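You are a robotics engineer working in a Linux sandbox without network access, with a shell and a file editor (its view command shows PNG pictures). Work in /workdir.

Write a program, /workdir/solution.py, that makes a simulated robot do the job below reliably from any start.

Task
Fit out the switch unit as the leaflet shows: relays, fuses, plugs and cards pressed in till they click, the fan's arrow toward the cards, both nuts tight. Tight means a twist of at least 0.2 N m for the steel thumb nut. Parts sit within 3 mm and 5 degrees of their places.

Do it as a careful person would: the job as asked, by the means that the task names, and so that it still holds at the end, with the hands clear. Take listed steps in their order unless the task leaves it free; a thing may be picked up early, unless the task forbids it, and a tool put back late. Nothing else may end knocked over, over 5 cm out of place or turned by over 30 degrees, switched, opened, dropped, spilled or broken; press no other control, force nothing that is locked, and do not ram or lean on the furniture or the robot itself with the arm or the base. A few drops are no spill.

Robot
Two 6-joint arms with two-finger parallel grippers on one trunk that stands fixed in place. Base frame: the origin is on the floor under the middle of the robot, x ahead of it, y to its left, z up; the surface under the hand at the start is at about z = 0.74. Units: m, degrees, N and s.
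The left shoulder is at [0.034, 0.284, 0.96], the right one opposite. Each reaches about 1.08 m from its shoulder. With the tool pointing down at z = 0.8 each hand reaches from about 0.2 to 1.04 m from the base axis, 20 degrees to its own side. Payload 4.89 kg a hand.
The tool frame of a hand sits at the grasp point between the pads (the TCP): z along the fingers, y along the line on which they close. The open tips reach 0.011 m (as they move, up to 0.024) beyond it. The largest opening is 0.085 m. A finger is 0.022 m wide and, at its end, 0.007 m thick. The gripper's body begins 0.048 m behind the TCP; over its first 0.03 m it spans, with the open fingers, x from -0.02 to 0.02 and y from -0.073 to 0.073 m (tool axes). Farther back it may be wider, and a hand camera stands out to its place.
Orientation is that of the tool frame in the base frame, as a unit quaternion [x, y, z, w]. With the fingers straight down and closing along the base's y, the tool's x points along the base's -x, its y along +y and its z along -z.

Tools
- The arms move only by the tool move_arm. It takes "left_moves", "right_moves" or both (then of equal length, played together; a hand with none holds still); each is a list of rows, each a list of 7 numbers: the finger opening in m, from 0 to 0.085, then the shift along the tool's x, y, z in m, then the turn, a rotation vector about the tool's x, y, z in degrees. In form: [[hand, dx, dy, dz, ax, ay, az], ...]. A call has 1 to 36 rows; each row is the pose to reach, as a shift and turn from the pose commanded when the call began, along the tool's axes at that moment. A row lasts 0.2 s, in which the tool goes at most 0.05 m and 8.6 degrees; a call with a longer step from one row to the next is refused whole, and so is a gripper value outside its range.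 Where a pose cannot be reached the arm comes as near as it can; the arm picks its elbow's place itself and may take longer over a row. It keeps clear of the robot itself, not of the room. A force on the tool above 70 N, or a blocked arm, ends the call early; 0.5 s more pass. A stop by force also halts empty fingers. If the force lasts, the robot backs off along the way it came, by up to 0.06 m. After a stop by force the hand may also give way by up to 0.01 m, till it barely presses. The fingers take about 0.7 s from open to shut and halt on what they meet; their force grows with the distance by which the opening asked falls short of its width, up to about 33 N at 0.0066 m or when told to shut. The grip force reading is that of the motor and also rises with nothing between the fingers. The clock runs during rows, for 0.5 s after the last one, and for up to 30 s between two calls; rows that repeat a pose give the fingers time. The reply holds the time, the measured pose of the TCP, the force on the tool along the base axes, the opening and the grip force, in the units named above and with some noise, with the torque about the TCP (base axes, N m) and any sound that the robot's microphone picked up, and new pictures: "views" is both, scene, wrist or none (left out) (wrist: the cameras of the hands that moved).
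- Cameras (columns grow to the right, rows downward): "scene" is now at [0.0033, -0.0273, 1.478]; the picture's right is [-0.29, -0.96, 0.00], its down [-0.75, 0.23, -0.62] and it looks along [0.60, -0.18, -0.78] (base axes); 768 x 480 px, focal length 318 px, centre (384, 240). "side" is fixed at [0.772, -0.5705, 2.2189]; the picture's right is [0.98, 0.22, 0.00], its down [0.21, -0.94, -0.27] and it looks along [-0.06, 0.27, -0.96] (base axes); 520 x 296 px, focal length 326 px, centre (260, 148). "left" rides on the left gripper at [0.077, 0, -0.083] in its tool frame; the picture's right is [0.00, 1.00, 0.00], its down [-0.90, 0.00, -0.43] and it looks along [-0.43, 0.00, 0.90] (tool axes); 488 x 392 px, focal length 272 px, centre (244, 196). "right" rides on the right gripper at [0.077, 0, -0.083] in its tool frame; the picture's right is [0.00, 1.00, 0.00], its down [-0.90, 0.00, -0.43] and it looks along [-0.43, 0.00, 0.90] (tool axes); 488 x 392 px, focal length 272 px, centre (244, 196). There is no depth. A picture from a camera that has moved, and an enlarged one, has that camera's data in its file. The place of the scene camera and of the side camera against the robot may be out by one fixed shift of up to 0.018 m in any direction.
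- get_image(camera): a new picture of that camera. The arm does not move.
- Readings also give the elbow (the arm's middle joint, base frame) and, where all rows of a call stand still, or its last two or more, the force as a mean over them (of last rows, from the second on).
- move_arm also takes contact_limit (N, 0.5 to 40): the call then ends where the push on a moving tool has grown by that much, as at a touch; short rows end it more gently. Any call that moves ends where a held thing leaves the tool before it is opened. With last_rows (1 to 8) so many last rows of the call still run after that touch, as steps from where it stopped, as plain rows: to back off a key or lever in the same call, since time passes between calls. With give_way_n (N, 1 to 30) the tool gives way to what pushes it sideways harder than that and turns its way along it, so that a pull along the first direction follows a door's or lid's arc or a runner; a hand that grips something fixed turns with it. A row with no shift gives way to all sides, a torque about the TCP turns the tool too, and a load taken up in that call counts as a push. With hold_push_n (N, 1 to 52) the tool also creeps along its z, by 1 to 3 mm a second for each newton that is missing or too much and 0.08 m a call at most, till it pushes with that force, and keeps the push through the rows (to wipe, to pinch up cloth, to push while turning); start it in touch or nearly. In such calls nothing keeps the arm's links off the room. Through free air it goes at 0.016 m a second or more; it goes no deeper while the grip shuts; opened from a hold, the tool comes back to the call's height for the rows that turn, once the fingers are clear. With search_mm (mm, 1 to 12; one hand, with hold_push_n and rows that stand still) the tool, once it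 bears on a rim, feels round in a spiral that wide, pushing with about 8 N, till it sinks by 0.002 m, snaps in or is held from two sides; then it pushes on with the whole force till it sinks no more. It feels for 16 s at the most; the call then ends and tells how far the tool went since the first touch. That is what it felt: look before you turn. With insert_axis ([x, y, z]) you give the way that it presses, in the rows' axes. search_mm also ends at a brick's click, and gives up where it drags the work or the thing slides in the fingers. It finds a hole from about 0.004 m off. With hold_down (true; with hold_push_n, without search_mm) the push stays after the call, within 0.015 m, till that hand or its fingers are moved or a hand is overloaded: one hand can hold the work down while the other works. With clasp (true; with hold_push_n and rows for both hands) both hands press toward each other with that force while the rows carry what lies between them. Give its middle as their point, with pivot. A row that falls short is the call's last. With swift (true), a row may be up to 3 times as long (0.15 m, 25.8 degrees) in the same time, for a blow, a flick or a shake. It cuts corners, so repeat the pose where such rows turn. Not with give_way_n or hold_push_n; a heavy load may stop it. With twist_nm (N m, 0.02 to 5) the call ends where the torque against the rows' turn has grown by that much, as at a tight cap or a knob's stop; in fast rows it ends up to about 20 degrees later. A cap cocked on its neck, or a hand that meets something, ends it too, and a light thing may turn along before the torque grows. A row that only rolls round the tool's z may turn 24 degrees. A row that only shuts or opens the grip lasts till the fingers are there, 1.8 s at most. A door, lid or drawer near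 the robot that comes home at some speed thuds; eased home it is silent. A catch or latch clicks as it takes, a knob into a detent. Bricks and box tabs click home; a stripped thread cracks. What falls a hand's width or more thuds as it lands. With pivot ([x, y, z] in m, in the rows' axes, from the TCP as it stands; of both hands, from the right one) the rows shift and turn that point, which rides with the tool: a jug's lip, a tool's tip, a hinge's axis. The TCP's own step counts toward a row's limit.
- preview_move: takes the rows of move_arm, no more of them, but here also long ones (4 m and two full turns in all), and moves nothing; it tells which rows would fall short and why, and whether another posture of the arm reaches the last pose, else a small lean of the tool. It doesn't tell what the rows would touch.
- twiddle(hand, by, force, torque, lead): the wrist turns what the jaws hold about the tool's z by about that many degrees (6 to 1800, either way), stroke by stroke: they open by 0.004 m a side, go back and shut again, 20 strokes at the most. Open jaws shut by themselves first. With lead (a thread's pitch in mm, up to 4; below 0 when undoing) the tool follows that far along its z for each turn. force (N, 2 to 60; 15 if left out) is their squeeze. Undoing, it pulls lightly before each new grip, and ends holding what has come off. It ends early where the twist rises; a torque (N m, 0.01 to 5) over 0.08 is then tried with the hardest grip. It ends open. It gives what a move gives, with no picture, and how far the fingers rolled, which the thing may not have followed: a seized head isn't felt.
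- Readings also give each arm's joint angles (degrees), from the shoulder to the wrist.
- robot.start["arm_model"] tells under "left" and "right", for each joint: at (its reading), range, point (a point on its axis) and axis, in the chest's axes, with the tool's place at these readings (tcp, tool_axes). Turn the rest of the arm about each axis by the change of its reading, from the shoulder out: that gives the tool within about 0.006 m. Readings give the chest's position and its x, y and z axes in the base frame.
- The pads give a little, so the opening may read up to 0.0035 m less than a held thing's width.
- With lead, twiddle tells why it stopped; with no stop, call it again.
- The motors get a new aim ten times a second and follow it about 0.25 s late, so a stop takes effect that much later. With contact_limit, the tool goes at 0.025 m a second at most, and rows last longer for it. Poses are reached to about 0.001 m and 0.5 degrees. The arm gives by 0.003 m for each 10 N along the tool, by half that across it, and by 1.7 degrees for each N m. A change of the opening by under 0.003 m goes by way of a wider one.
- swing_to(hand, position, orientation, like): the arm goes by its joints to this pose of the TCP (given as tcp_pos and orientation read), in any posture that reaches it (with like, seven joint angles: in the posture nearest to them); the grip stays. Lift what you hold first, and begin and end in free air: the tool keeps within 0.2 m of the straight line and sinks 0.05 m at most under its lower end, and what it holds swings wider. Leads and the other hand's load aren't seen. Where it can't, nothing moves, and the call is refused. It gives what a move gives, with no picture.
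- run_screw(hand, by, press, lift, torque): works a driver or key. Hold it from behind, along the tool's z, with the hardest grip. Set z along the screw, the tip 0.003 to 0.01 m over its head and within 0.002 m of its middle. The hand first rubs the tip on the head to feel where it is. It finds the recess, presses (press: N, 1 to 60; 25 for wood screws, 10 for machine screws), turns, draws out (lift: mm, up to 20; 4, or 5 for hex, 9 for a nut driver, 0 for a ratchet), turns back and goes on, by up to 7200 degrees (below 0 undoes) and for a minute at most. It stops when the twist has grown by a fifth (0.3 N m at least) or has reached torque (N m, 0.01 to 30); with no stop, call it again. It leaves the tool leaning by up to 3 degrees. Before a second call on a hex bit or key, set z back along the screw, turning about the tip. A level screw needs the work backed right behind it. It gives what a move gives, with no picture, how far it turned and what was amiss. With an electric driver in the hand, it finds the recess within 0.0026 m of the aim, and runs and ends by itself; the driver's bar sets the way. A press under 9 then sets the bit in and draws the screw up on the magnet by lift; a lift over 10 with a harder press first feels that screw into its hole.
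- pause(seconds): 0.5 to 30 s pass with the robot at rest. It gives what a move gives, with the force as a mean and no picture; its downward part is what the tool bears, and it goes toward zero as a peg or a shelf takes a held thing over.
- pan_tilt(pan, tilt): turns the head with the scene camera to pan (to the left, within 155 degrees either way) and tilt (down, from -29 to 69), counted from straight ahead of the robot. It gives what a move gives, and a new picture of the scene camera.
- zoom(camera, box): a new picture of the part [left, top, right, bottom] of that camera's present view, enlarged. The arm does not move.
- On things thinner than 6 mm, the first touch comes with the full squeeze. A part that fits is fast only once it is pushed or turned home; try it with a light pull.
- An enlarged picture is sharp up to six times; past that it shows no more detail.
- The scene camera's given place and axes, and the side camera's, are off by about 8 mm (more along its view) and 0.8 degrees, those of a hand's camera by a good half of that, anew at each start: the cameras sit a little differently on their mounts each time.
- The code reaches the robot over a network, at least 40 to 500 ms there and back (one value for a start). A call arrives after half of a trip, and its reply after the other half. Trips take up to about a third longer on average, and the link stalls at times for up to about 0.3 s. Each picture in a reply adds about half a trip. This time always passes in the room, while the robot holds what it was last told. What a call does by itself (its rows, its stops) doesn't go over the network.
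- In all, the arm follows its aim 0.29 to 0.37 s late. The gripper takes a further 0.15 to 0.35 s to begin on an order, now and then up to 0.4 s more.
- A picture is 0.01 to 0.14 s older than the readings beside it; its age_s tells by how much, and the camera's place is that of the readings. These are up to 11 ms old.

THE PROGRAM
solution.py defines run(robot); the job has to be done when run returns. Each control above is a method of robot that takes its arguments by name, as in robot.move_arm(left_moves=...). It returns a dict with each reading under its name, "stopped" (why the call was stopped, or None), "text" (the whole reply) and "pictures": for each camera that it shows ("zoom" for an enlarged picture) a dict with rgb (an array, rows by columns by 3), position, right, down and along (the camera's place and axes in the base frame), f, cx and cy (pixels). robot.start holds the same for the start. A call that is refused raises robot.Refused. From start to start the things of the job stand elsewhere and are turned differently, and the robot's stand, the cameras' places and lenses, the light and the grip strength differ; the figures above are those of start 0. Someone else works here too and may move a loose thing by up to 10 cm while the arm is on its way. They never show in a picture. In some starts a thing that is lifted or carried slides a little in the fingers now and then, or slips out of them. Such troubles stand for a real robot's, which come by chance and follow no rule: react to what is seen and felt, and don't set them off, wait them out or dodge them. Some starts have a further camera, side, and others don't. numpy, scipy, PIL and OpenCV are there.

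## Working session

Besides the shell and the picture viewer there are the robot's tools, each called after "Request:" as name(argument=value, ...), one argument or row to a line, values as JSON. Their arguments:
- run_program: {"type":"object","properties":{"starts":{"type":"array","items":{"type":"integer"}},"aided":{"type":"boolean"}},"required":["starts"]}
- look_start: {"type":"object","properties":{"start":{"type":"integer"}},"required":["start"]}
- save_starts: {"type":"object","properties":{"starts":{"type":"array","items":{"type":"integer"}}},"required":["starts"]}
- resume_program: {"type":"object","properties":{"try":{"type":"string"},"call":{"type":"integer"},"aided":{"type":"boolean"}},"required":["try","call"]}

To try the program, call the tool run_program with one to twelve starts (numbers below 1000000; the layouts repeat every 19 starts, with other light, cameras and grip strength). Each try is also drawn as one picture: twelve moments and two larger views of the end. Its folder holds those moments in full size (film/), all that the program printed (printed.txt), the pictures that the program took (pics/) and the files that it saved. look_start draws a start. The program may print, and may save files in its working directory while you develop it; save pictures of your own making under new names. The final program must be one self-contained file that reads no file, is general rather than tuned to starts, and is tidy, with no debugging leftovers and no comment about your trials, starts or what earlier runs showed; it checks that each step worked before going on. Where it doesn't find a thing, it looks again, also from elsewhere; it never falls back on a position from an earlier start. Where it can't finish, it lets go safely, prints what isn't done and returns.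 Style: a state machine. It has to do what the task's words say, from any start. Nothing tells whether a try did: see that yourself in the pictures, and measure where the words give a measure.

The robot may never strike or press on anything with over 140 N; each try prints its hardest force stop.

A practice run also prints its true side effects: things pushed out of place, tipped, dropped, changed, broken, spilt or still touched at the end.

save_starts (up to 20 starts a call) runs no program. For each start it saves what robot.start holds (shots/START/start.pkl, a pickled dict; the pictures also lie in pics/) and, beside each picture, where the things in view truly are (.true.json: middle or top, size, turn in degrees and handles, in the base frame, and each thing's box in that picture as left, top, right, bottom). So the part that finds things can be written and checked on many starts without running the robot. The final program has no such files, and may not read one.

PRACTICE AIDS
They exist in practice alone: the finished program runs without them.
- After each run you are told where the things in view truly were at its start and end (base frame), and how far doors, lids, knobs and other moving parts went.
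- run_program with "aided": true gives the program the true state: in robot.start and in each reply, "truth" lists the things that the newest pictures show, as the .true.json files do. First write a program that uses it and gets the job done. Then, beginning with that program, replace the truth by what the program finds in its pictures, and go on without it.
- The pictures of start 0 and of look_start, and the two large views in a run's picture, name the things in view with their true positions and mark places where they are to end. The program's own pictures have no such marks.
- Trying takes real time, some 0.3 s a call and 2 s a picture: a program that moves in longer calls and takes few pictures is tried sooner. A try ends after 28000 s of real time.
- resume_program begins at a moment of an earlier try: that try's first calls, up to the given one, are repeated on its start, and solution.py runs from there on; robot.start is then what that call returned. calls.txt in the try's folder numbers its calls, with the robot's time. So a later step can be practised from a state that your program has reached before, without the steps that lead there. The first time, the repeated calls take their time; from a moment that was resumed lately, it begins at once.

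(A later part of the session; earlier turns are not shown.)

```bash
cd /workdir && wc -l src/*.py dev/*.py && cat build.sh && cat src/l_job.py
```

```text
   240 src/a_geometry.py
   144 src/b_models.py
   249 src/c_vision.py
   213 src/d_arm.py
    62 src/e_world.py
   101 src/f_pilot.py
    86 src/g_calibration.py
   262 src/h_finder.py
    94 src/i_scout.py
   212 src/j_planner.py
   172 src/k_hands.py
   196 src/l_job.py
    26 dev/dry.py
    11 dev/e1.py
    12 dev/e2.py
    24 dev/e3.py
    24 dev/e4.py
    42 dev/e5.py
    73 dev/e6.py
    60 dev/e7.py
    25 dev/e8.py
    48 dev/lib0.py
    77 dev/log.py
    30 dev/rec.py
    12 dev/s1.py
    19 dev/s2.py
     2 dev/start4.py
  2516 total
#!/bin/bash
# dev: with logging; final: log lines stripped
cd /workdir
if [ "$1" = final ]; then cat src/[a-z]_*.py | grep -v '^\s*log(' > solution.py; else cat src/[a-z]_*.py dev/log.py > solution.py; fi
python3 -m pyflakes solution.py 2>/dev/null; python3 -m py_compile solution.py && wc -l solution.py


# ---------------------------------------------------------------- the job

MOST_SETBACKS = 10
# Ever wider searches for a missing part: the camera's distance, and the radius round where it was last seen.
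SEARCHES = ((0.22, 0.15), (0.26, 0.35), (0.28, np.inf), (0.22, np.inf))


class Job:
    """The state machine. Each state is a method that returns the next state, or None at the end."""

    def __init__(self, robot):
        self.rig = Rig(robot)
        self.world = self.pilot = self.scout = self.planner = None
        self.place = self.piece = self.plan = self.hold = self.views = None
        self.setbacks, self.searches, self.presses = collections.Counter(), 0, 0
        self.clicked = self.checked = False

    def run(self):
        state = self.calibrate
        while state is not None:
            log("state", self, state)
            try:
                state = state()
            except Setback as setback:
                print(f"{self.place.name if self.place else 'setting up'}: {setback}")
                log("setback", setback)
                self.setbacks[self.place] += 1
                state = self.recover if self.setbacks[self.place] <= MOST_SETBACKS else self.finish

    def undone(self):
        done = [piece.place.name for piece in self.world.parts if piece.place] if self.world else []
        return [place for place in LEAFLET_STEPS if place.name not in done]

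    # -- looking

    def calibrate(self):
        unit, head_view = spot_unit(self.rig)
        self.world = World(unit)
        locate_leaflet(self.world, head_view)
        self.pilot = Pilot(self.rig, self.world)
        self.scout, self.planner = Scout(self.pilot), Planner(self.pilot)
        self.views = calibrate(self.pilot)
        return self.survey

    def survey(self):
        discover(self.world, self.views + list(self.scout.sweep(0.28, self.views)))
        self.views = None
        log("surveyed", self)
        return self.select

    def select(self):
        """Take up the leaflet's next step, with the nearest piece of the right kind."""
        if not self.undone():
            return self.finish if self.checked else self.review
        if self.place is not self.undone()[0]:
            self.place, self.searches, self.planner.failures = self.undone()[0], 0, []
        pieces = [piece for piece in self.world.parts if piece.kind is self.place.kind and piece.place is None]
        seat = apply(self.world.unit @ self.place.seat, np.zeros(3))
        self.piece = min(pieces, key=lambda piece: length(piece.heart - seat) - piece.merit if piece.loose else 9)
        return self.inspect if self.piece.loose else self.search

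    def search(self):
        near = self.piece.last_seen
        if near is None:
            self.searches = max(self.searches, 2)
        if self.searches >= len(SEARCHES):
            self.searches = 0
            self.world.decoys.clear()
            self.setbacks[self.place] += MOST_SETBACKS // 3
            raise Setback(f"the {self.piece.kind.name} is nowhere to be seen")
        distance, radius = SEARCHES[self.searches]
        self.searches += 1
        self.scout.refresh(distance, near, radius)
        return self.select

    def inspect(self):
        self.views = self.scout.inspect(self.piece)
        return self.choose_grip if self.views else self.select

    # -- handling

    def choose_grip(self):
        for_place = self.piece.kind is self.place.kind
        self.plan = self.planner.plan_among(self.piece, self.place) if for_place else self.planner.plan(self.piece)
        log("plan", self)
        if self.plan.arm is None:
            raise Setback(f"no grip reaches the {self.piece.kind.name}")
        if self.plan.piece is not self.piece:
            self.piece = self.plan.piece
            return self.inspect
        return self.grip

    def grip(self):
        self.hold = Hold(self.pilot, self.plan)
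        self.planner.failures.append((self.plan.arm, self.plan.tool))
        self.hold.take(self.views)
        self.planner.failures.pop()
        self.searches = 0
        self.hold.measure()
        return self.insert if self.plan.rest is None else self.set_down

    def set_down(self):
        """Put the piece on the bench: as planned, or else on the rest that it is nearest to."""
        hold, kind, rest = self.hold, self.piece.kind, self.plan.rest
        if rest is None:
            rests = steady_rests(kind, self.world.level)
            rest = rests[lean(rests @ inverse(hold.held)).argmin()]
        hold.set_down(self.planner.free_spot(self.plan, rest, hold.held, self.place if kind is self.place.kind else None))
        return self.select

    def insert(self):
        hold, place, clicks = self.hold, self.place, self.rig.clicks
        seat, opening = self.planner.fitting(self.plan, place, hold.held)
        if seat is None:
            raise Setback(f"the {place.kind.name} sits badly in the hand")
        for _ in range(2):
            if hold.start_nut(place, seat) if place.kind is NUT else hold.insert(place, seat):
                break
            hold.check(back_out(hold.arm, place.depth + 0.015 + seat[2, 3] - hold.pose[2, 3]))
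        else:
            raise Setback(f"the {place.kind.name} won't go in")
        hold.release(0.036 if place.kind is NUT else opening)
        self.piece.pose, self.piece.place = seat, place
        self.clicked, self.presses = self.rig.clicks > clicks, 0
        if place.kind is NUT:
            return self.tighten
        back_out(hold.arm, HOVER)
        return self.verify

    def tighten(self):
        self.clicked = tighten(self.pilot.active)
        back_out(self.pilot.active, HOVER)
        return self.verify

    def press(self):
        clicks = self.rig.clicks
        press(self.pilot, *self.planner.pressing(self.piece), 34 if self.piece.place.clicks else 12)
        self.clicked, self.presses = self.clicked or self.rig.clicks > clicks, self.presses + 1
        return self.verify

    # -- checking

    def verify(self):
        """See that the piece sits in its place; press it if it is proud, or hasn't been heard to click."""
        piece, place = self.piece, self.piece.place
        proud = self.scout.standing(piece)
        if proud is not None and proud < HOME and (self.clicked or self.presses or not place.clicks):
            return self.select
        if proud is not None and self.presses < 2 and piece.kind is not NUT:
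            return self.press
        piece.place = None
        raise Setback(f"the {piece.kind.name} doesn't sit in its place")

    def review(self):
        """Look at every fitted part once more."""
        self.checked = True
        return self.select

    # -- troubles and the end

    def recover(self):
        """Get the hand clear and empty, then carry on from what there is to see."""
        arm = self.pilot.active if self.pilot else None
        if arm is None or self.place is None:
            return self.calibrate if self.views is None or arm is None else self.survey
        holding = self.piece.held and self.hold.firm
        if self.piece.held and not holding:
            self.piece.lose(arm.pose[:3, 3] * (1, 1, 0) + Z * self.world.level)
        elif not holding and arm.opening == 0 and arm.width > 2 * MM:
            arm.set_fingers(arm.width + 0.008)
        back_out(arm, HOVER)
        if holding:
            return self.set_down
        if self.piece.loose:
            self.scout.refresh(0.22, self.piece.heart, 0.13)
        return self.select

    def finish(self):
        """Let go of what is held, take the hands clear and tell what is left to do."""
        for step in (self.let_go, lambda: self.pilot and self.pilot.park()):
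            try:
                step()
            except Setback as setback:
                print(f"finishing: {setback}")
        left = [place.name for place in self.undone()]
        print("not done: " + ", ".join(left) if left else "the unit is fitted out")

    def let_go(self):
        if self.piece and self.piece.held and self.hold.firm:
            self.set_down()


def run(robot):
    Job(robot).run()
```

```bash
cd /workdir && cat src/k_hands.py dev/log.py
```

```text
# ---------------------------------------------------------------- handling a part

NUT_TORQUE = 0.3
NUT_PITCH = 1.0
SLIDES = np.array([shift(x * MM, 0, z * MM) @ turn(Y, angle)
                   for x in range(-8, 9, 2) for z in range(-4, 13, 2) for angle in range(-24, 25, 6)])


def back_out(arm, distance):
    """Draw the hand out from among things, as far as it can reach."""
    way = way_out(arm.pose)
    while distance > 0.02 and arm.reserve(pose(way * distance) @ arm.pose) < -0.008:
        distance -= 0.01
    return arm.move(pose(way * distance) @ arm.pose, step=0.02)


class Hold:
    """A piece on its way in one hand, following a plan. `held` is its pose in the tool frame."""

    def __init__(self, pilot, plan):
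        self.pilot, self.world, self.plan = pilot, pilot.world, plan
        self.arm, self.piece, self.kind, self.held = plan.arm, plan.piece, plan.piece.kind, plan.held

    @property
    def pose(self):
        return self.arm.pose @ self.held

    @property
    def firm(self):
        return -0.004 < self.arm.width - self.plan.width < 0.008

    def check(self, reply):
        if not self.firm or "left the tool" in str(reply["stopped"]):
            raise Setback(f"the {self.kind.name} has slipped out")

    def picture(self, T):
        return self.arm.picture(apply(T, self.kind.shape.middle), 2.2 * self.kind.shape.radius + 0.02)

    def take(self, views):
        """Make sure from above that the piece is still where the views showed it, then grip and lift it."""
        arm, piece, shape, tool = self.arm, self.piece, self.kind.shape, self.plan.tool
        self.pilot.travel(arm, pose(way_out(tool) * HOVER) @ tool, self.plan.opening)
        view = self.picture(piece.pose)
        seen, quality = fit_pose(shape, [view], piece.pose, (3, 3, 0.01, 0.01, 0.01, 4), (0.004, 0.002, 1.2 * MM),
                                 self.world.things(piece))
        moved = length(apply(seen, shape.middle) - apply(piece.pose, shape.middle))
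        purity = purity_at(self.kind, piece.pose, [Sight(view, self.world, piece)])
        log("hover", piece, seen, quality, purity)
        if moved > 3 * MM or quality + max(purity, -0.1) < 0.25:
            raise Setback(f"the {self.kind.name} is not where it was")
        better = sharpen(Match(self.kind, piece.pose), [*views, view], self.world, piece).pose
        tool = better @ inverse(piece.pose) @ tool
        above = pose(way_out(tool) * 0.012) @ tool
        arm.settle(pose(way_out(tool) * HOVER) @ tool, MM, 1)
        if arm.feel(above, 4)["stopped"] or arm.feel(tool, 3, 0.003)["stopped"] and gap_between(arm.pose, tool)[0] > 2 * MM:
            raise Setback("the fingers have met something")
        miss = inverse(arm.pose) @ tool
        self.held = shift(miss[0, 3], 0, miss[2, 3]) @ turn(Y, rotation_vector(miss)[1]) @ self.held
        arm.set_fingers(0)
        log("gripped", self)
        if not self.firm:
            raise Setback(f"the fingers have missed the {self.kind.name}")
        piece.pose, piece.held = None, True
        self.check(back_out(arm, HOVER))

    def measure(self):
        """See how the piece lies between the pads; it can only have slid or turned in their plane."""
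        view, shape = self.picture(self.pose), self.kind.shape
        things, sight = self.world.things(), Sight(view, self.world)
        pads = shift(z=tip_reach(self.plan.width) - 0.008)
        starts = view.tool @ pads @ SLIDES @ inverse(pads) @ self.held
        starts = starts[np.argsort(-sight.weigh(self.kind, starts)[0])[:4]]
        same, quality = fit_pose(shape, [view], view.tool @ self.held, (0.7, 0.3, 0.4, 0.3, 2, 0.3),
                                 (2.5 * MM, 1.2 * MM), things, view.tool)
        slid, rival = max((fit_pose(shape, [view], T, (2, 0.3, 2, 0.3, 5, 0.3), (3 * MM, 1.5 * MM, MM), things, view.tool)
                           for T in [same, *starts]), key=lambda result: result[1])
        log("measure", self, same, quality, slid, rival)
        if max(quality, rival) < 0.15:
            raise Setback(f"the {self.kind.name} can't be made out in the hand")
        self.held = inverse(view.tool) @ (slid if rival > 1.15 * quality + 0.02 else same)

    def carry(self, T):
        try:
            self.pilot.travel(self.arm, T @ inverse(self.held), load=(self.kind.shape, self.held))
        finally:
            self.check(self.arm.rig.reading)

    def line_up(self, T):
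        """Bring the piece exactly to a pose in free air."""
        self.carry(shift(z=0.012) @ T)
        self.measure()
        self.check(self.arm.move(T @ inverse(self.held)))
        self.arm.settle(T @ inverse(self.held), 0.4 * MM, 3)

    def lower(self, T, limit, step):
        """Sink the piece straight to the height of a pose, or till it meets the limit (N). Returns the height left."""
        self.check(self.arm.feel(shift(z=T[2, 3] - self.pose[2, 3]) @ self.arm.pose, limit, step))
        return self.pose[2, 3] - T[2, 3]

    def insert(self, place, seat):
        """Lower the piece into its place, feeling for the way in, and press it home. False if it stays out."""
        arm, force = self.arm, 24 if place.clicks else 10
        self.line_up(shift(z=place.depth + 5 * MM) @ seat)
        log("lined up", self, seat)
        for _ in range(3):
            before = self.pose[2, 3] - seat[2, 3]
            left = self.lower(shift(z=-2 * MM) @ seat, 6, 0.003) - 2 * MM
            log("lowered", self, seat)
            if left > HOME:
                self.check(arm.search(min(force, 18), 3))
                left = self.pose[2, 3] - seat[2, 3]
                log("searched", self, seat)
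            if left < HOME or left > before - MM:
                break
        if left > max(place.depth - 2.5 * MM, 4 * MM):
            return False
        left = self.lower(shift(z=-0.01) @ seat, force, 1.2 * MM) - 0.01
        log("pressed", self, seat)
        return left < 6 * MM

    def start_nut(self, place, seat):
        """Set the nut on its stud and turn it till a light pull shows that the thread has caught."""
        arm, stud = self.arm, shift(z=place.depth) @ seat
        tool = arm.with_roll(stud[:3, 3], -Z, 160.0)
        tool = pose(stud[:3, 3] - apply(tool, self.held[:3, 3])) @ tool
        self.line_up(shift(z=4 * MM) @ tool @ self.held)
        log("lined up", self, seat)
        self.lower(shift(z=-5 * MM) @ stud, 2, 1.5 * MM)
        log("lowered", self, seat)
        self.check(arm.play([arm.pose] * 5, hold_push_n=3))
        for _ in range(2):
            self.check(arm.spin(160, self.held[:3, 3], 3))
            log("spun", self, seat)
        arm.move(arm.pose)
        height = self.pose[2, 3]
        pulled = arm.feel(shift(z=4 * MM) @ arm.pose, 4, 0.7 * MM)["stopped"]
        log("pulled", self, seat)
        return bool(pulled) and self.firm and self.pose[2, 3] < height + 2 * MM

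    def set_down(self, spot):
        self.carry(shift(z=0.025) @ spot)
        self.lower(shift(z=-0.012) @ spot, 2.5, 0.003)
        self.release(self.plan.width + 0.014)
        back_out(self.arm, HOVER)

    def release(self, opening):
        self.piece.pose, self.piece.held = self.pose, False
        self.arm.set_fingers(opening)


def tighten(arm):
    """Run down the nut between the open fingers. True once it takes the torque."""
    for _ in range(5):
        reply = arm.rig.call("twiddle", hand=arm.name, by=900, force=15, torque=NUT_TORQUE, lead=NUT_PITCH)
        arm.opening = arm.width
        log("twiddled", arm, reply)
        if reply["stopped"]:
            return "torque asked for" in reply["stopped"]
    return False


def press(pilot, arm, tool, force):
    """Press on a part with shut fingertips, which touch it at this pose of the tool."""
    pilot.travel(arm, shift(z=0.02) @ tool, 0.0)
    arm.settle(shift(z=0.02) @ tool)
    arm.feel(shift(z=-0.003) @ tool, 3, 0.003)
    log("touched", arm, tool)
    arm.feel(shift(z=-0.02) @ arm.pose, force, 1.2 * MM)
    log("tip pressed", arm, tool)
    back_out(arm, 0.04)

import pickle as _pk, time as _tm, resource as _rs, traceback as _tb
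_job_run = run
_D = {'n': 0, 'truth': [], 'job': None, 'last': {}}
_LOG = open('log.txt', 'w', buffering=1); _REC = open('rec.pks', 'wb')
def _pack(r):
    r = dict(r); r['pictures'] = {c: {**p, 'rgb': cv2.imencode('.png', np.asarray(p['rgb']))[1]} for c, p in r.get('pictures', {}).items()}
    return r
def _dump(*e): _pk.dump(e, _REC); _REC.flush()
class _Rec:
    def __init__(s, robot):
        s._r = robot; s.start = robot.start; s.Refused = robot.Refused; _dump('start', {}, _pack(robot.start))
    def __getattr__(s, name):
        def f(**k):
            r = getattr(s._r, name)(**k); _D['n'] += 1; _dump(name, k, _pack(r))
            if r.get('truth'): _D['truth'] = r['truth']
            if 'left_tcp_pos' in r:
                _D['last'] = r
                notes = [f"{a}: {str(b)[:110]}" for a, b in r.items() if 'reach' in a or a == 'heard' or a == 'stops so far' and b != _D.get('stops')]
                _D['stops'] = r.get('stops so far')
                if r.get('stopped') and not any(w in r['stopped'] for w in ('as much as was asked', 'sank and bears')): notes.append(r['stopped'][:130])
                if notes: _say('  !', name, '; '.join(notes))
            return r
        return f
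def _say(*a): print(f"[{_D['n']}]", *a, file=_LOG)
def _mm(v): return np.array2string(np.asarray(v) * 1000, precision=1, suppress_small=True, floatmode='fixed').replace('  ', ' ')
def _six(T, c=np.zeros(3)): return _mm(apply(T, c) - c) + np.array2string(rotation_vector(T), precision=1, suppress_small=True, floatmode='fixed').replace('  ', ' ')
def _err(kind, T, R=np.eye(3)):
    if T is None or not _D['truth'] or kind is NUT: return ''
    c = apply(T, kind.shape.middle); t = min(_D['truth'], key=lambda t: length(c - t['centre']))
    if length(c - t['centre']) > 0.02: return 'E?'
    return f"E{_mm(R.T @ (c - t['centre']))} tilt {angle_of(T[2, 2]):.0f}/{t['tilt']} yaw {heading(T):.0f}/{t['yaw']:.0f}"
def _world(job):
    W = job.world
    return dict(unit=W.unit, leaflet=W.leaflet, poses=[p.pose for p in W.pieces], placed=[p.place and p.place.name for p in W.pieces],
                cal={a.name: (a.camera_error, a.gains) for a in job.rig.arms})
def log(tag, *a):
    try: _log(tag, *a)
    except Exception: _say('log failed', tag, _tb.format_exc()[-300:])
def _log(tag, *a):
    job, last = _D['job'], _D['last']
    if tag == 'state':
        job = _D['job'] = a[0]; name = a[1].__name__
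        if name in ('inspect', 'search', 'recover', 'review', 'finish', 'survey', 'press'):
            _say(name.upper(), job.place and job.place.name, job.piece and job.piece.kind.name, f"t={job.rig.reading['time_s']} cpu={_tm.process_time():.0f} mem={_rs.getrusage(0).ru_maxrss // 1000}")
        if job.world: _dump('log', 'state', dict(n=_D['n'], state=name, piece=job.piece and job.world.pieces.index(job.piece), place=job.place and job.place.name, **_world(job)))
    elif tag == 'setback': _say('SETBACK', a[0])
    elif tag == 'surveyed': _say('unit', _mm(job.world.unit[:3, 3]), f'{heading(job.world.unit):.2f}', 'missing', [p.kind.name for p in job.world.pieces if p.missing])
    elif tag == 'inspect':
        p, m = a
        _say('  seen', m.kind and f"{m.kind.name} p{m.purity:.2f} q{m.quality:.2f} off {m.kind.off_rest(m.pose):.0f} at {_mm(apply(inverse(job.world.bench), apply(m.pose, m.kind.heart)))} {_err(m.kind, m.pose)}")
    elif tag == 'plan':
        p = job.plan
        _say('  plan', p.piece.kind.name, p.arm and f"{p.cost:.1f} {p.arm.name} lean {lean(p.tool):.0f} w {p.width * 1000:.0f}+{(p.opening - p.width) * 1000:.0f} skew {gap_between(p.tool @ p.held, p.piece.pose)[1]:.0f} {'' if p.rest is None else 'REGRIP'}")
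    elif tag == 'hover':
        p, T, q, pur = a; c = p.kind.shape.middle
        _say(f'  hover q{q:.2f} p{pur:.2f} d{_mm(apply(T, c) - apply(p.pose, c))}')
    elif tag == 'gripped': _say(f"  gripped w {a[0].arm.width * 1000:.1f} F{a[0].arm.read('force')} held-plan {_mm((a[0].held - a[0].plan.held)[:3, 3])}")
    elif tag == 'measure':
        h, same, q, slid, r = a; tool = h.arm.pose; c = apply(h.held, h.kind.shape.middle); d = lambda T: _six(inverse(tool) @ T @ inverse(h.held), c)
        _say(f'  measure same q{q:.2f} {d(same)} slid q{r:.2f} {d(slid)} prior {_err(h.kind, h.pose, tool[:3, :3])}')
        _dump('log', 'measure', dict(n=_D['n'], piece=job.world.pieces.index(h.piece), held=h.held, width=h.plan.width, **_world(job)))
    elif tag in ('lined up', 'lowered', 'searched', 'pressed', 'spun', 'pulled'):
        h, seat = a; _say(f"  {tag} {_six(inverse(seat) @ h.pose)} F{h.arm.read('force')} w {h.arm.width * 1000:.1f} t={last['time_s']}")
    elif tag == 'twiddled': _say('  twiddled', _mm(apply(inverse(job.world.unit), a[0].pose[:3, 3])), a[1].get('fingers rolled'), f"t={last['time_s']}")
    elif tag in ('touched', 'tip pressed'): _say(f"  {tag} {_mm((a[0].pose - a[1])[:3, 3])} F{a[0].read('force')}")
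    elif tag == 'standing':
        p, off, T, q, views = a
        _say(f"  standing n{len(views)} {_mm(off)} a{gap_between(T, p.pose)[1]:.1f} q{q:.2f} {_err(p.kind, p.pose)}")
    elif isinstance(a[0], np.ndarray) and len(a) == 4:
        m = a[1]
        if job.place is not None and job.views is None: _say('    found', tag, _mm(apply(inverse(job.world.bench), a[0])), m.kind and f"{m.kind.name} p{m.purity:.2f} q{m.quality:.2f}")
    else: _say(tag, *a)
def run(robot):
    try: _job_run(_Rec(robot))
    except Exception: _say(_tb.format_exc()); raise
    finally: _say('END', f"t={_D['last'].get('time_s')} cpu={_tm.process_time():.0f} mem={_rs.getrusage(0).ru_maxrss // 1000}")
```

```bash
cd /workdir && cat src/a_geometry.py src/b_models.py
```

```text
"""Fits out the switch unit: relays, fuses, plugs, cards, fan, filter, retaining bar and thumb nuts.

The hand cameras are calibrated on the unit and survey the bench. A state machine then takes each part
through plan, grip, carry, insert and verify, by way of the bench where one grip or one hand won't do.
"""

import collections
import functools
import itertools

import cv2
import numpy as np
from scipy.spatial.transform import Rotation

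cv2.setNumThreads(1)

MM = 0.001
X, Y, Z = np.eye(3)


# ---------------------------------------------------------------- poses (4 x 4, or stacks of them)

def pose(position=(0, 0, 0), rotation=np.eye(3)):
    T = np.zeros(np.broadcast_shapes(np.shape(position)[:-1], np.shape(rotation)[:-2]) + (4, 4))
    T[..., :3, :3], T[..., :3, 3], T[..., 3, 3] = rotation, position, 1
    return T


def shift(x=0.0, y=0.0, z=0.0):
    return pose((x, y, z))


def turn(axis, degrees):
    return pose(rotation=Rotation.from_rotvec(np.multiply.outer(np.radians(degrees), axis)).as_matrix())


def nudge(six):
    """Pose of a shift (m) and a rotation vector (rad)."""
    return pose(six[:3], cv2.Rodrigues(np.asarray(six[3:6], float))[0])


def inverse(T):
    back = np.swapaxes(T[..., :3, :3], -1, -2)
    return pose(-(back @ T[..., :3, 3:])[..., 0], back)


def apply(T, points):
    points = np.asarray(points)
    return points @ np.swapaxes(T[..., :3, :3], -1, -2) + (T[..., None, :3, 3] if points.ndim > 1 else T[..., :3, 3])


def rotation_vector(T):
    """In degrees."""
    return np.degrees(Rotation.from_matrix(T[..., :3, :3]).as_rotvec())


def length(v):
    return np.linalg.norm(v, axis=-1)


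def unit_vector(v):
    return v / np.maximum(length(v), 1e-12)[..., None]


def angle_of(cosine):
    return np.degrees(np.arccos(np.clip(cosine, -1, 1)))


def gap_between(A, B):
    """Distance (m) and angle (degrees) between poses."""
    return length(A[..., :3, 3] - B[..., :3, 3]), angle_of(((A[..., :3, :3] * B[..., :3, :3]).sum((-1, -2)) - 1) / 2)


def lean(T):
    """How far (degrees) a tool or a camera points away from straight down."""
    return angle_of(-T[..., 2, 2])


def heading(T):
    """Where a frame's x axis points (degrees), seen from above."""
    return np.degrees(np.arctan2(T[..., 1, 0], T[..., 0, 0]))


def levelled(up):
    """The shortest turn that brings the direction `up` upright."""
    axis = np.cross(up, Z)
    return turn(unit_vector(axis) if length(axis) > 1e-9 else X, angle_of(unit_vector(np.asarray(up, float))[2]))


def wrap(degrees):
    return (degrees + 180) % 360 - 180


def ramp(value, start, end):
    return np.clip((value - start) / (end - start), 0, 1)


def around(middle, half):
    return middle - half, middle + half


def spans(ranges):
    """Lower and upper ends (m) of ranges given in mm; a number r means (-r, r)."""
    return np.array([sorted(r) if np.ndim(r) else (-r, r) for r in ranges], float).T * MM


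# ---------------------------------------------------------------- shapes

CORNERS = np.array(list(itertools.product((0, 1), repeat=3)))
SIDES = unit_vector(np.array([v for v in itertools.product(range(-3, 4), repeat=3) if max(np.abs(v)) == 3], float))


class Shape:
    """Coloured boxes, each (colour, x range, y range, z range) in mm."""

    def __init__(self, boxes, spacing=1.5):
        self.colours = np.array([box[0] for box in boxes] + ["none"])
        self.lo, self.hi = np.array([spans(box[1:]) for box in boxes]).transpose(1, 0, 2)
        self.corners = self.lo[:, None] + CORNERS * (self.hi - self.lo)[:, None]
        self.points = self.corners.reshape(-1, 3)
        self.middle = (self.lo.min(0) + self.hi.max(0)) / 2
        self.radius = length(self.points - self.middle).max()
        self.spacing = spacing * MM

    def edges(self):
        """Points along all edges, with their directions."""
        points, tangents = [], []
        for lo, hi, corners in zip(self.lo, self.hi, self.corners):
            for axis, direction in enumerate(np.eye(3)):
                count = min(int((hi - lo)[axis] / self.spacing + 1e-6), 30)
                steps = (np.arange(count) + 0.5) / max(count, 1) * (hi - lo)[axis]
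                for corner in corners[CORNERS[:, axis] == 0]:
                    points.append(corner + steps[:, None] * direction)
                    tangents.append(np.tile(direction, (count, 1)))
        return np.vstack(points), np.vstack(tangents)

    def patches(self):
        """Small patches that tile all boxes: rows of middle, outward normal times area, and box."""
        for box, (lo, hi) in enumerate(zip(self.lo, self.hi)):
            counts = np.clip(np.ceil((hi - lo) / self.radius * 6), 1, 14).astype(int)
            ticks = [a + (np.arange(n) + 0.5) / n * (b - a) for a, b, n in zip(lo, hi, counts)]
            for axis, (end, sign) in itertools.product(range(3), ((lo, -1), (hi, 1))):
                area = np.delete((hi - lo) / counts, axis).prod()
                for point in itertools.product(*ticks[:axis], [end[axis]], *ticks[axis + 1:]):
                    yield (*point, *np.eye(3)[axis] * sign * area, box)

    def skin(self):
        """The patches with a clear colour: middles, normals times area (mm²), colours, and which show from each side."""
        rows = np.array(list(self.patches()))
        points, normals, colours = rows[:, :3], rows[:, 3:6] / MM ** 2, self.colours[rows[:, 6].astype(int)]
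        outside = points + unit_vector(normals) * 0.05 * MM
        shows = np.array([self.cast(eye, outside - eye)[0] > 1 for eye in self.middle + SIDES])
        keep = shows.any(0) & ~np.isin(colours, ("dull", "board"))
        shows |= SIDES @ normals.T < 0
        return points[keep], normals[keep], colours[keep], shows[:, keep]

    def crossings(self, origin, rays, grow):
        """Where each ray enters and leaves each box's slab along each axis."""
        scale = (1 / np.where(np.abs(rays) < 1e-9, 1e-9, rays)).astype(np.float32).T[:, :, None]
        a = (self.lo - grow - origin).astype(np.float32).T[:, None] * scale
        b = (self.hi + grow - origin).astype(np.float32).T[:, None] * scale
        return np.minimum(a, b), np.maximum(a, b)

    def cast(self, origin, rays, grow=0.0):
        """Per ray: the multiple of it at which a box is met, that box (-1: none) and the face's axis."""
        enter, leave = self.crossings(origin, rays, grow)
        near = enter.max(0)
        near[(near > leave.min(0)) | (near < 0)] = np.inf
        box, index = near.argmin(1), np.arange(len(rays))
        depth = near[index, box]
        return depth, np.where(np.isfinite(depth), box, -1), enter[:, index, box].argmax(0)


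class RoundShape(Shape):
    """Coloured cylinders about the z axis, each (colour, radius, z range) in mm."""

    def __init__(self, cylinders):
        super().__init__([(colour, radius, radius, heights) for colour, radius, heights in cylinders])

    def edges(self):
        ring = turn(Z, np.arange(0, 360, 10.0))
        points = [ring[:, :3, 0] * hi[0] + Z * z for lo, hi in zip(self.lo, self.hi) for z in (lo[2], hi[2])]
        return np.vstack(points), np.tile(ring[:, :3, 1], (len(points), 1))

    def patches(self):
        for box, (lo, hi) in enumerate(zip(self.lo, self.hi)):
            r, tall, arc = hi[0], hi[2] - lo[2], 2 * np.pi / 18
            for out in turn(Z, np.arange(0, 360, 20.0))[:, :3, 0]:
                for share in (1 / 6, 1 / 2, 5 / 6):
                    yield (*out * r + Z * (lo[2] + share * tall), *out * r * arc * tall / 3, box)
                    for end, sign in ((lo, -1), (hi, 1)):
                        yield (*out * r * share + Z * end[2], *Z * sign * r * share * arc * r / 3, box)

    def crossings(self, origin, rays, grow):
        enter, leave = super().crossings(origin, rays, grow)
        square = (rays[:, :2] ** 2).sum(1)[:, None] + 1e-12
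        nearest = -(rays[:, :2] @ origin[:2])[:, None] / square
        rest = nearest ** 2 - (origin[:2] @ origin[:2] - (self.hi[:, 0] + grow) ** 2) / square
        half = np.where(rest > 0, np.sqrt(np.abs(rest)), -1.0)
        enter[:2], leave[:2] = nearest - half, nearest + half
        return enter, leave


class Obstacles:
    """The boxes of several things, each (shape, pose), in one frame."""

    def __init__(self, things):
        self.centres = np.vstack([apply(T, (shape.lo + shape.hi) / 2) for shape, T in things])
        self.halves = np.vstack([(shape.hi - shape.lo) / 2 for shape, _ in things])
        self.axes = np.vstack([np.tile(T[:3, :3], (len(shape.lo), 1, 1)) for shape, T in things])

    def distances(self, points):
        """From each point to each box."""
        flat = self.axes.transpose(1, 0, 2).reshape(3, -1)
        local = (points @ flat).reshape(points.shape[:-1] + self.centres.shape) - np.einsum("mji,mj->mi", self.axes, self.centres)
        return length(np.maximum(np.abs(local) - self.halves, 0))

    def clearance(self, shape, poses, enough):
        """The least gap, up to `enough`, that the shape leaves at each pose (by separating axes)."""
        gaps = np.full(len(poses), float(enough))
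        centres, halves = (shape.lo + shape.hi) / 2, (shape.hi - shape.lo) / 2
        for first in range(0, len(poses), 200):
            which, box = np.nonzero(self.distances(apply(poses[first:first + 200], shape.middle)) < shape.radius + enough)
            which += first
            back = poses[which, :3, :3].transpose(0, 2, 1)
            axes, offset = back @ self.axes[box], (back @ (self.centres[box] - poses[which, :3, 3])[..., None])[..., 0]
            extent = (np.abs(axes) @ self.halves[box][..., None])[..., 0]
            rough = functools.reduce(np.maximum, (np.abs(offset[:, i, None] - centres[:, i]) - halves[:, i]
                                                  - extent[:, i, None] for i in range(3)))
            pair, own = np.nonzero(rough < enough)
            axes, offset = axes[pair], offset[pair] - centres[own]
            theirs = axes.transpose(0, 2, 1)
            tests = unit_vector(np.concatenate([theirs] + [np.cross(e, theirs) + 1e-6 for e in np.eye(3)], 1))
            fine = (np.abs(tests @ offset[..., None]) - np.abs(tests) @ halves[own][..., None]
                    - np.abs(tests @ axes) @ self.halves[box[pair]][..., None])[..., 0].max(1)
            np.minimum.at(gaps, which[pair], np.maximum(rough[pair, own], fine))
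        return gaps


# ---------------------------------------------------------------- the unit, its bench and its parts
# Unit frame: the middle of the board's top face, x to the right, y to the rear. Part frames: the middle
# of the foot, with the unit's axes once the part is fitted. "dull" marks boxes with no edges to rely on.

BOARD_HEIGHT = 30.2 * MM
FRONT_ROW, REAR_ROW = -58.1, 43.1
RELAY_X = (-155.1, -117.1, -79.1, -41.0)
FUSE_X = (-3.9, 21.1, 46.1, 71.1)
PLUG_X = (103.3, 132.3, 161.3)
PLUG_HALF_LENGTH = (22.75, 11.35, 15.1)
CARD_X = (-124.0, -90.0, -56.0, -22.0)
FAN_X, FILTER_X = 95.3, 145.3
POST_X, POST_Y, POST_TOP, STUD_TOP = (-161.0, 15.0), 72.1, 75.7, 94.0
RACK_SLOT_X, RACK_FLOOR = (-74.0, -37.0, 0.0, 37.0, 74.0), 4.0


def unit_boxes():
    boxes = [("grey", 179.9, 94.9, (-30.2, -2.3)), ("board", 175, 90, (-2.3, 0)),
             ("dull", 198, 11, (-30.2, -27)), ("dull", 193, 5, (-27, -24))]
    boxes += [("black", around(x, 12), around(FRONT_ROW, 15.45), (0, 13.6)) for x in RELAY_X]
    boxes += [("black", around(x, 6.45), around(FRONT_ROW, 16.95), (0, 15.6)) for x in FUSE_X]
    boxes += [("dull", around(x, 5), (12, 61), (0, 10.8)) for x in CARD_X]
    for x, half in zip(PLUG_X, PLUG_HALF_LENGTH):
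        half += 1.3
        for s in (-1, 1):
            boxes += [("green", (x + s * 6.75, x + s * 4.4), around(FRONT_ROW, half), (0, 12.3)),
                      ("green", around(x, 4.4), (FRONT_ROW + s * half, FRONT_ROW + s * (half - 2.35)), (0, 12.3))]
    for s in (-1, 1):
        boxes += [("white", (-138, -8), (REAR_ROW + s * 34.25, REAR_ROW + s * 43.1), (0, 66.8)),
                  ("white", (75.3, 157.4), (REAR_ROW + s * 30.8, REAR_ROW + s * 36), (0, 33.5))]
        boxes += [("white", span, (REAR_ROW + s * 26.1, REAR_ROW + s * 30.8), (0, 33.5))
                  for span in ((75.3, 82.3), (108.4, 140.7), (149.9, 157.4))]
    for x in POST_X:
        boxes += [("dull", around(x, 6), around(POST_Y, 6), (0, POST_TOP)),
                  ("dull", around(x, 3), around(POST_Y, 3), (POST_TOP, STUD_TOP))]
    return boxes


UNIT = Shape(unit_boxes(), spacing=3)

# The unit is bolted to its bench. Bench frame: the unit's, but at the height of the bench top.
BENCH = Shape([("dull", 900, (-700, 500), (-100, 0)), ("dull", 900, (335, 500), (0, 900))])
BENCH_X, BENCH_Y = (-0.495, 0.68), (-0.46, 0.335)

# The leaflet leans back on its stand, somewhere behind the unit. Its drawings, as x and z ranges.
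LEAFLET = Shape([("print", 218, (-2, 8), (0, 305)), ("print", 200, (8, 130), (0, 280))])
LEAFLET_LEAN = turn(X, -30)
DRAWINGS = [((-192, -108), (205, 245)), ((-198, -30), (282, 296)), ((-75, 180), (192, 245)), ((-180, -28), (100, 132)),
            ((18, 92), (110, 138)), ((122, 195), (110, 138)), ((-150, -45), (22, 68)), ((42, 172), (12, 80))]


class Kind:
    """A sort of part.

    colour: the one it is spotted by (heart: its middle). faces: pairs of faces to grip, each as (axis of closing, the box between
    them). rests: the directions that may point up as it lies; it may be put down on the first `steady` of
    them. twins: the turns that leave it the same. guises: those that leave it the same but for a small mark.
    """

    def __init__(self, name, shape, colour, faces, rests, steady, twins=(), guises=()):
        self.name, self.shape, self.colour, self.steady = name, shape, colour, steady
        self.faces = [("xyz".index(axis), *spans(box)) for axis, *box in faces]
        self.twins, self.guises = (pose(shape.middle) @ np.array([np.eye(4), *turns]) @ pose(-shape.middle)
                                   for turns in (twins, guises))
        self.heart = shape.corners[shape.colours[:-1] == colour].mean((0, 1))
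        turns = [levelled(up) @ pose(-shape.middle) for up in rests]
        self.rests = np.array([shift(z=-apply(T, shape.points)[:, 2].min()) @ T for T in turns])

    def off_rest(self, T):
        """The angle (degrees) by which the part at a pose is tipped from the nearest of its rests."""
        return angle_of((T[..., 2, :3] @ (self.rests[:, None] @ self.twins)[..., 2, :3].reshape(-1, 3).T).max(-1))


HALF_TURN = (turn(Z, 180),)
KIT_TRAY = Kind("kit tray", Shape([("black", 90.1, 88.1, (0, 16.2))], spacing=4), "black", [], [Z], 0, HALF_TURN)
RACK = Kind("card rack", Shape([("black", 92.2, 46.1, (0, 26))], spacing=3), "black", [], [Z], 0, HALF_TURN)


def relay(colour):
    shape = Shape([("dull", 7.5, 9.6, (0, 9)), ("black", 10.7, 13.95, (9, 13.2)),
                   (colour, 10.65, 13.85, (13.2, 43.6)), ("white", 5.5, (-12.4, -5.5), (43.6, 46.7))])
    faces = [(axis, 10.7, 13.9, (10, 43.6)) for axis in "yx"] + [("z", 6, (-12, 9), (0, 46.7))]
    return Kind(colour + " relay", shape, colour, faces, [Z, X, -X, Y, -Y], 3, guises=HALF_TURN)


def fuse(colour):
    shape = Shape([("grey", 0.5, around(s * 8.1, 4), (0, 12.3)) for s in (-1, 1)]
                  + [(colour, 3.5, 14, (12.3, 30.1)), (colour, 4.35, 14.4, (30.1, 32.9))], spacing=1.2)
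    faces = [("y", 3.8, 14.3, (12.3, 32.9)), ("x", 4.2, 14, (20, 32.9)), ("z", 3, 12, (0, 32.9))]
    return Kind(colour + " fuse", shape, colour, faces, [(1, 0, 0.04), -Z, Y, Z], 1, HALF_TURN)


def plug(size, half, wire):
    shape = Shape([("green", 3.9, half - 1.4, (0, 9)), ("green", 6.9, half, (9, 27.3)),
                   (wire, 1.3, half - 4, (34, 36.7))]
                  + [(wire, 1.3, around(s * (half - 3.8), 1.3), (27.3, 34)) for s in (-1, 1)])
    faces = [(axis, 6.9, half, (9, 27.3)) for axis in "yx"]
    return Kind(size + " plug", shape, "green", faces, [Z, X, Y], 2, HALF_TURN)


def card(colour):
    shape = Shape([("board", 0.8, 38.1, (0, 70.9)), (colour, 9.1, 40, (70.9, 73.8)),
                   (colour, 5.8, (-38, 3.8), (73.8, 90.8))], spacing=2)
    faces = [("x", 5.9, (-24, 3.8), (73.8, 90.8)), ("y", 5.8, (-38, 3.8), (73.8, 90.8))]
    kind = Kind(colour + " card", shape, colour, faces, [(1, 0, 0.117), (-1, 0, 0.117), Z], 2, guises=HALF_TURN)
    kind.rests[2, 2, 3] += RACK_FLOOR * MM
    return kind


RELAYS = [relay("orange"), relay("blue")] * 2
FUSES = [fuse(colour) for colour in ("orange", "red", "yellow", "blue")]
PLUGS = [plug(*row) for row in zip(("long", "short", "medium"), PLUG_HALF_LENGTH, ("red", "white", "black"))]
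CARDS = [card(colour) for colour in ("red", "white", "yellow", "purple")]
FAN = Kind("fan", Shape([("black", 12.45, 29.9, (0, 59.9)), ("yellow", (0, 11), 7, (59.9, 60)),
                         ("yellow", (-4, 0), 13, (59.9, 60)), ("yellow", (-9, -4), 6, (59.9, 60))], spacing=2.5),
           "black", [(axis, 12.45, 29.9, (0, 60)) for axis in "xyz"], [Z, X, -X, Y, -Y, -Z], 6,
           guises=[turn(X, roll) @ turn(Z, flip) for roll in (0, 90, 180, 270) for flip in (0, 180)][1:])
FILTER = Kind("filter", Shape([("grey", 4, 30, (0, 60))], spacing=2),
              "grey", [(axis, 4, 30, (0, 60)) for axis in "xyz"], [X, -X, Z], 3)
BAR = Kind("bar", Shape([("blue", 99.2, 8.9, (0, 10))], spacing=2),
           "blue", [(axis, 20, 8.9, (0, 10)) for axis in "yz"], [Z, Y], 1, [turn(axis, 180) for axis in (Z, X, Y)])
NUT = Kind("nut", RoundShape([("grey", 12.7, (5, 16)), ("dull", 8, (0, 5)), ("black", 3.3, (-0.1, 16.1))]),
           "grey", [("y", 8, 13, (5, 16))], [Z, -Z], 2, turn(Z, np.arange(30, 360, 30.0)))

# A part is home when it stands less than this above its seat.
HOME = 1.2 * MM
# A place: its part's pose in the unit frame, how far above that the part first meets it, and if it clicks.
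Place = collections.namedtuple("Place", "name kind seat depth clicks")


def place(name, kind, x, y, foot, mouth, clicks=False):
    return Place(name, kind, shift(x * MM, y * MM, foot * MM), (mouth - foot) * MM, clicks)


LEAFLET_STEPS = (
    [place(f"relay K{i + 1}", RELAYS[i], x, FRONT_ROW, 4.8, 13.6, True) for i, x in enumerate(RELAY_X)]
    + [place(f"fuse F{i + 1}", FUSES[i], x, FRONT_ROW, 3.3, 15.6, True) for i, x in enumerate(FUSE_X)]
    + [place(f"plug X{i + 1}", PLUGS[i], x, FRONT_ROW, 3.5, 12.3, True) for i, x in enumerate(PLUG_X)]
    + [place(f"card in slot {i + 1}", CARDS[i], x, REAR_ROW, 2.4, 66.8, True) for i, x in enumerate(CARD_X)]
    + [place("filter", FILTER, FILTER_X, REAR_ROW, 1.7, 33.5), place("fan", FAN, FAN_X, REAR_ROW, 1.7, 33.5),
       place("bar", BAR, sum(POST_X) / 2, POST_Y, POST_TOP, STUD_TOP)]
    + [place(f"{side} nut", NUT, x, POST_Y, POST_TOP + 10, STUD_TOP) for side, x in zip(("left", "right"), POST_X)])
```

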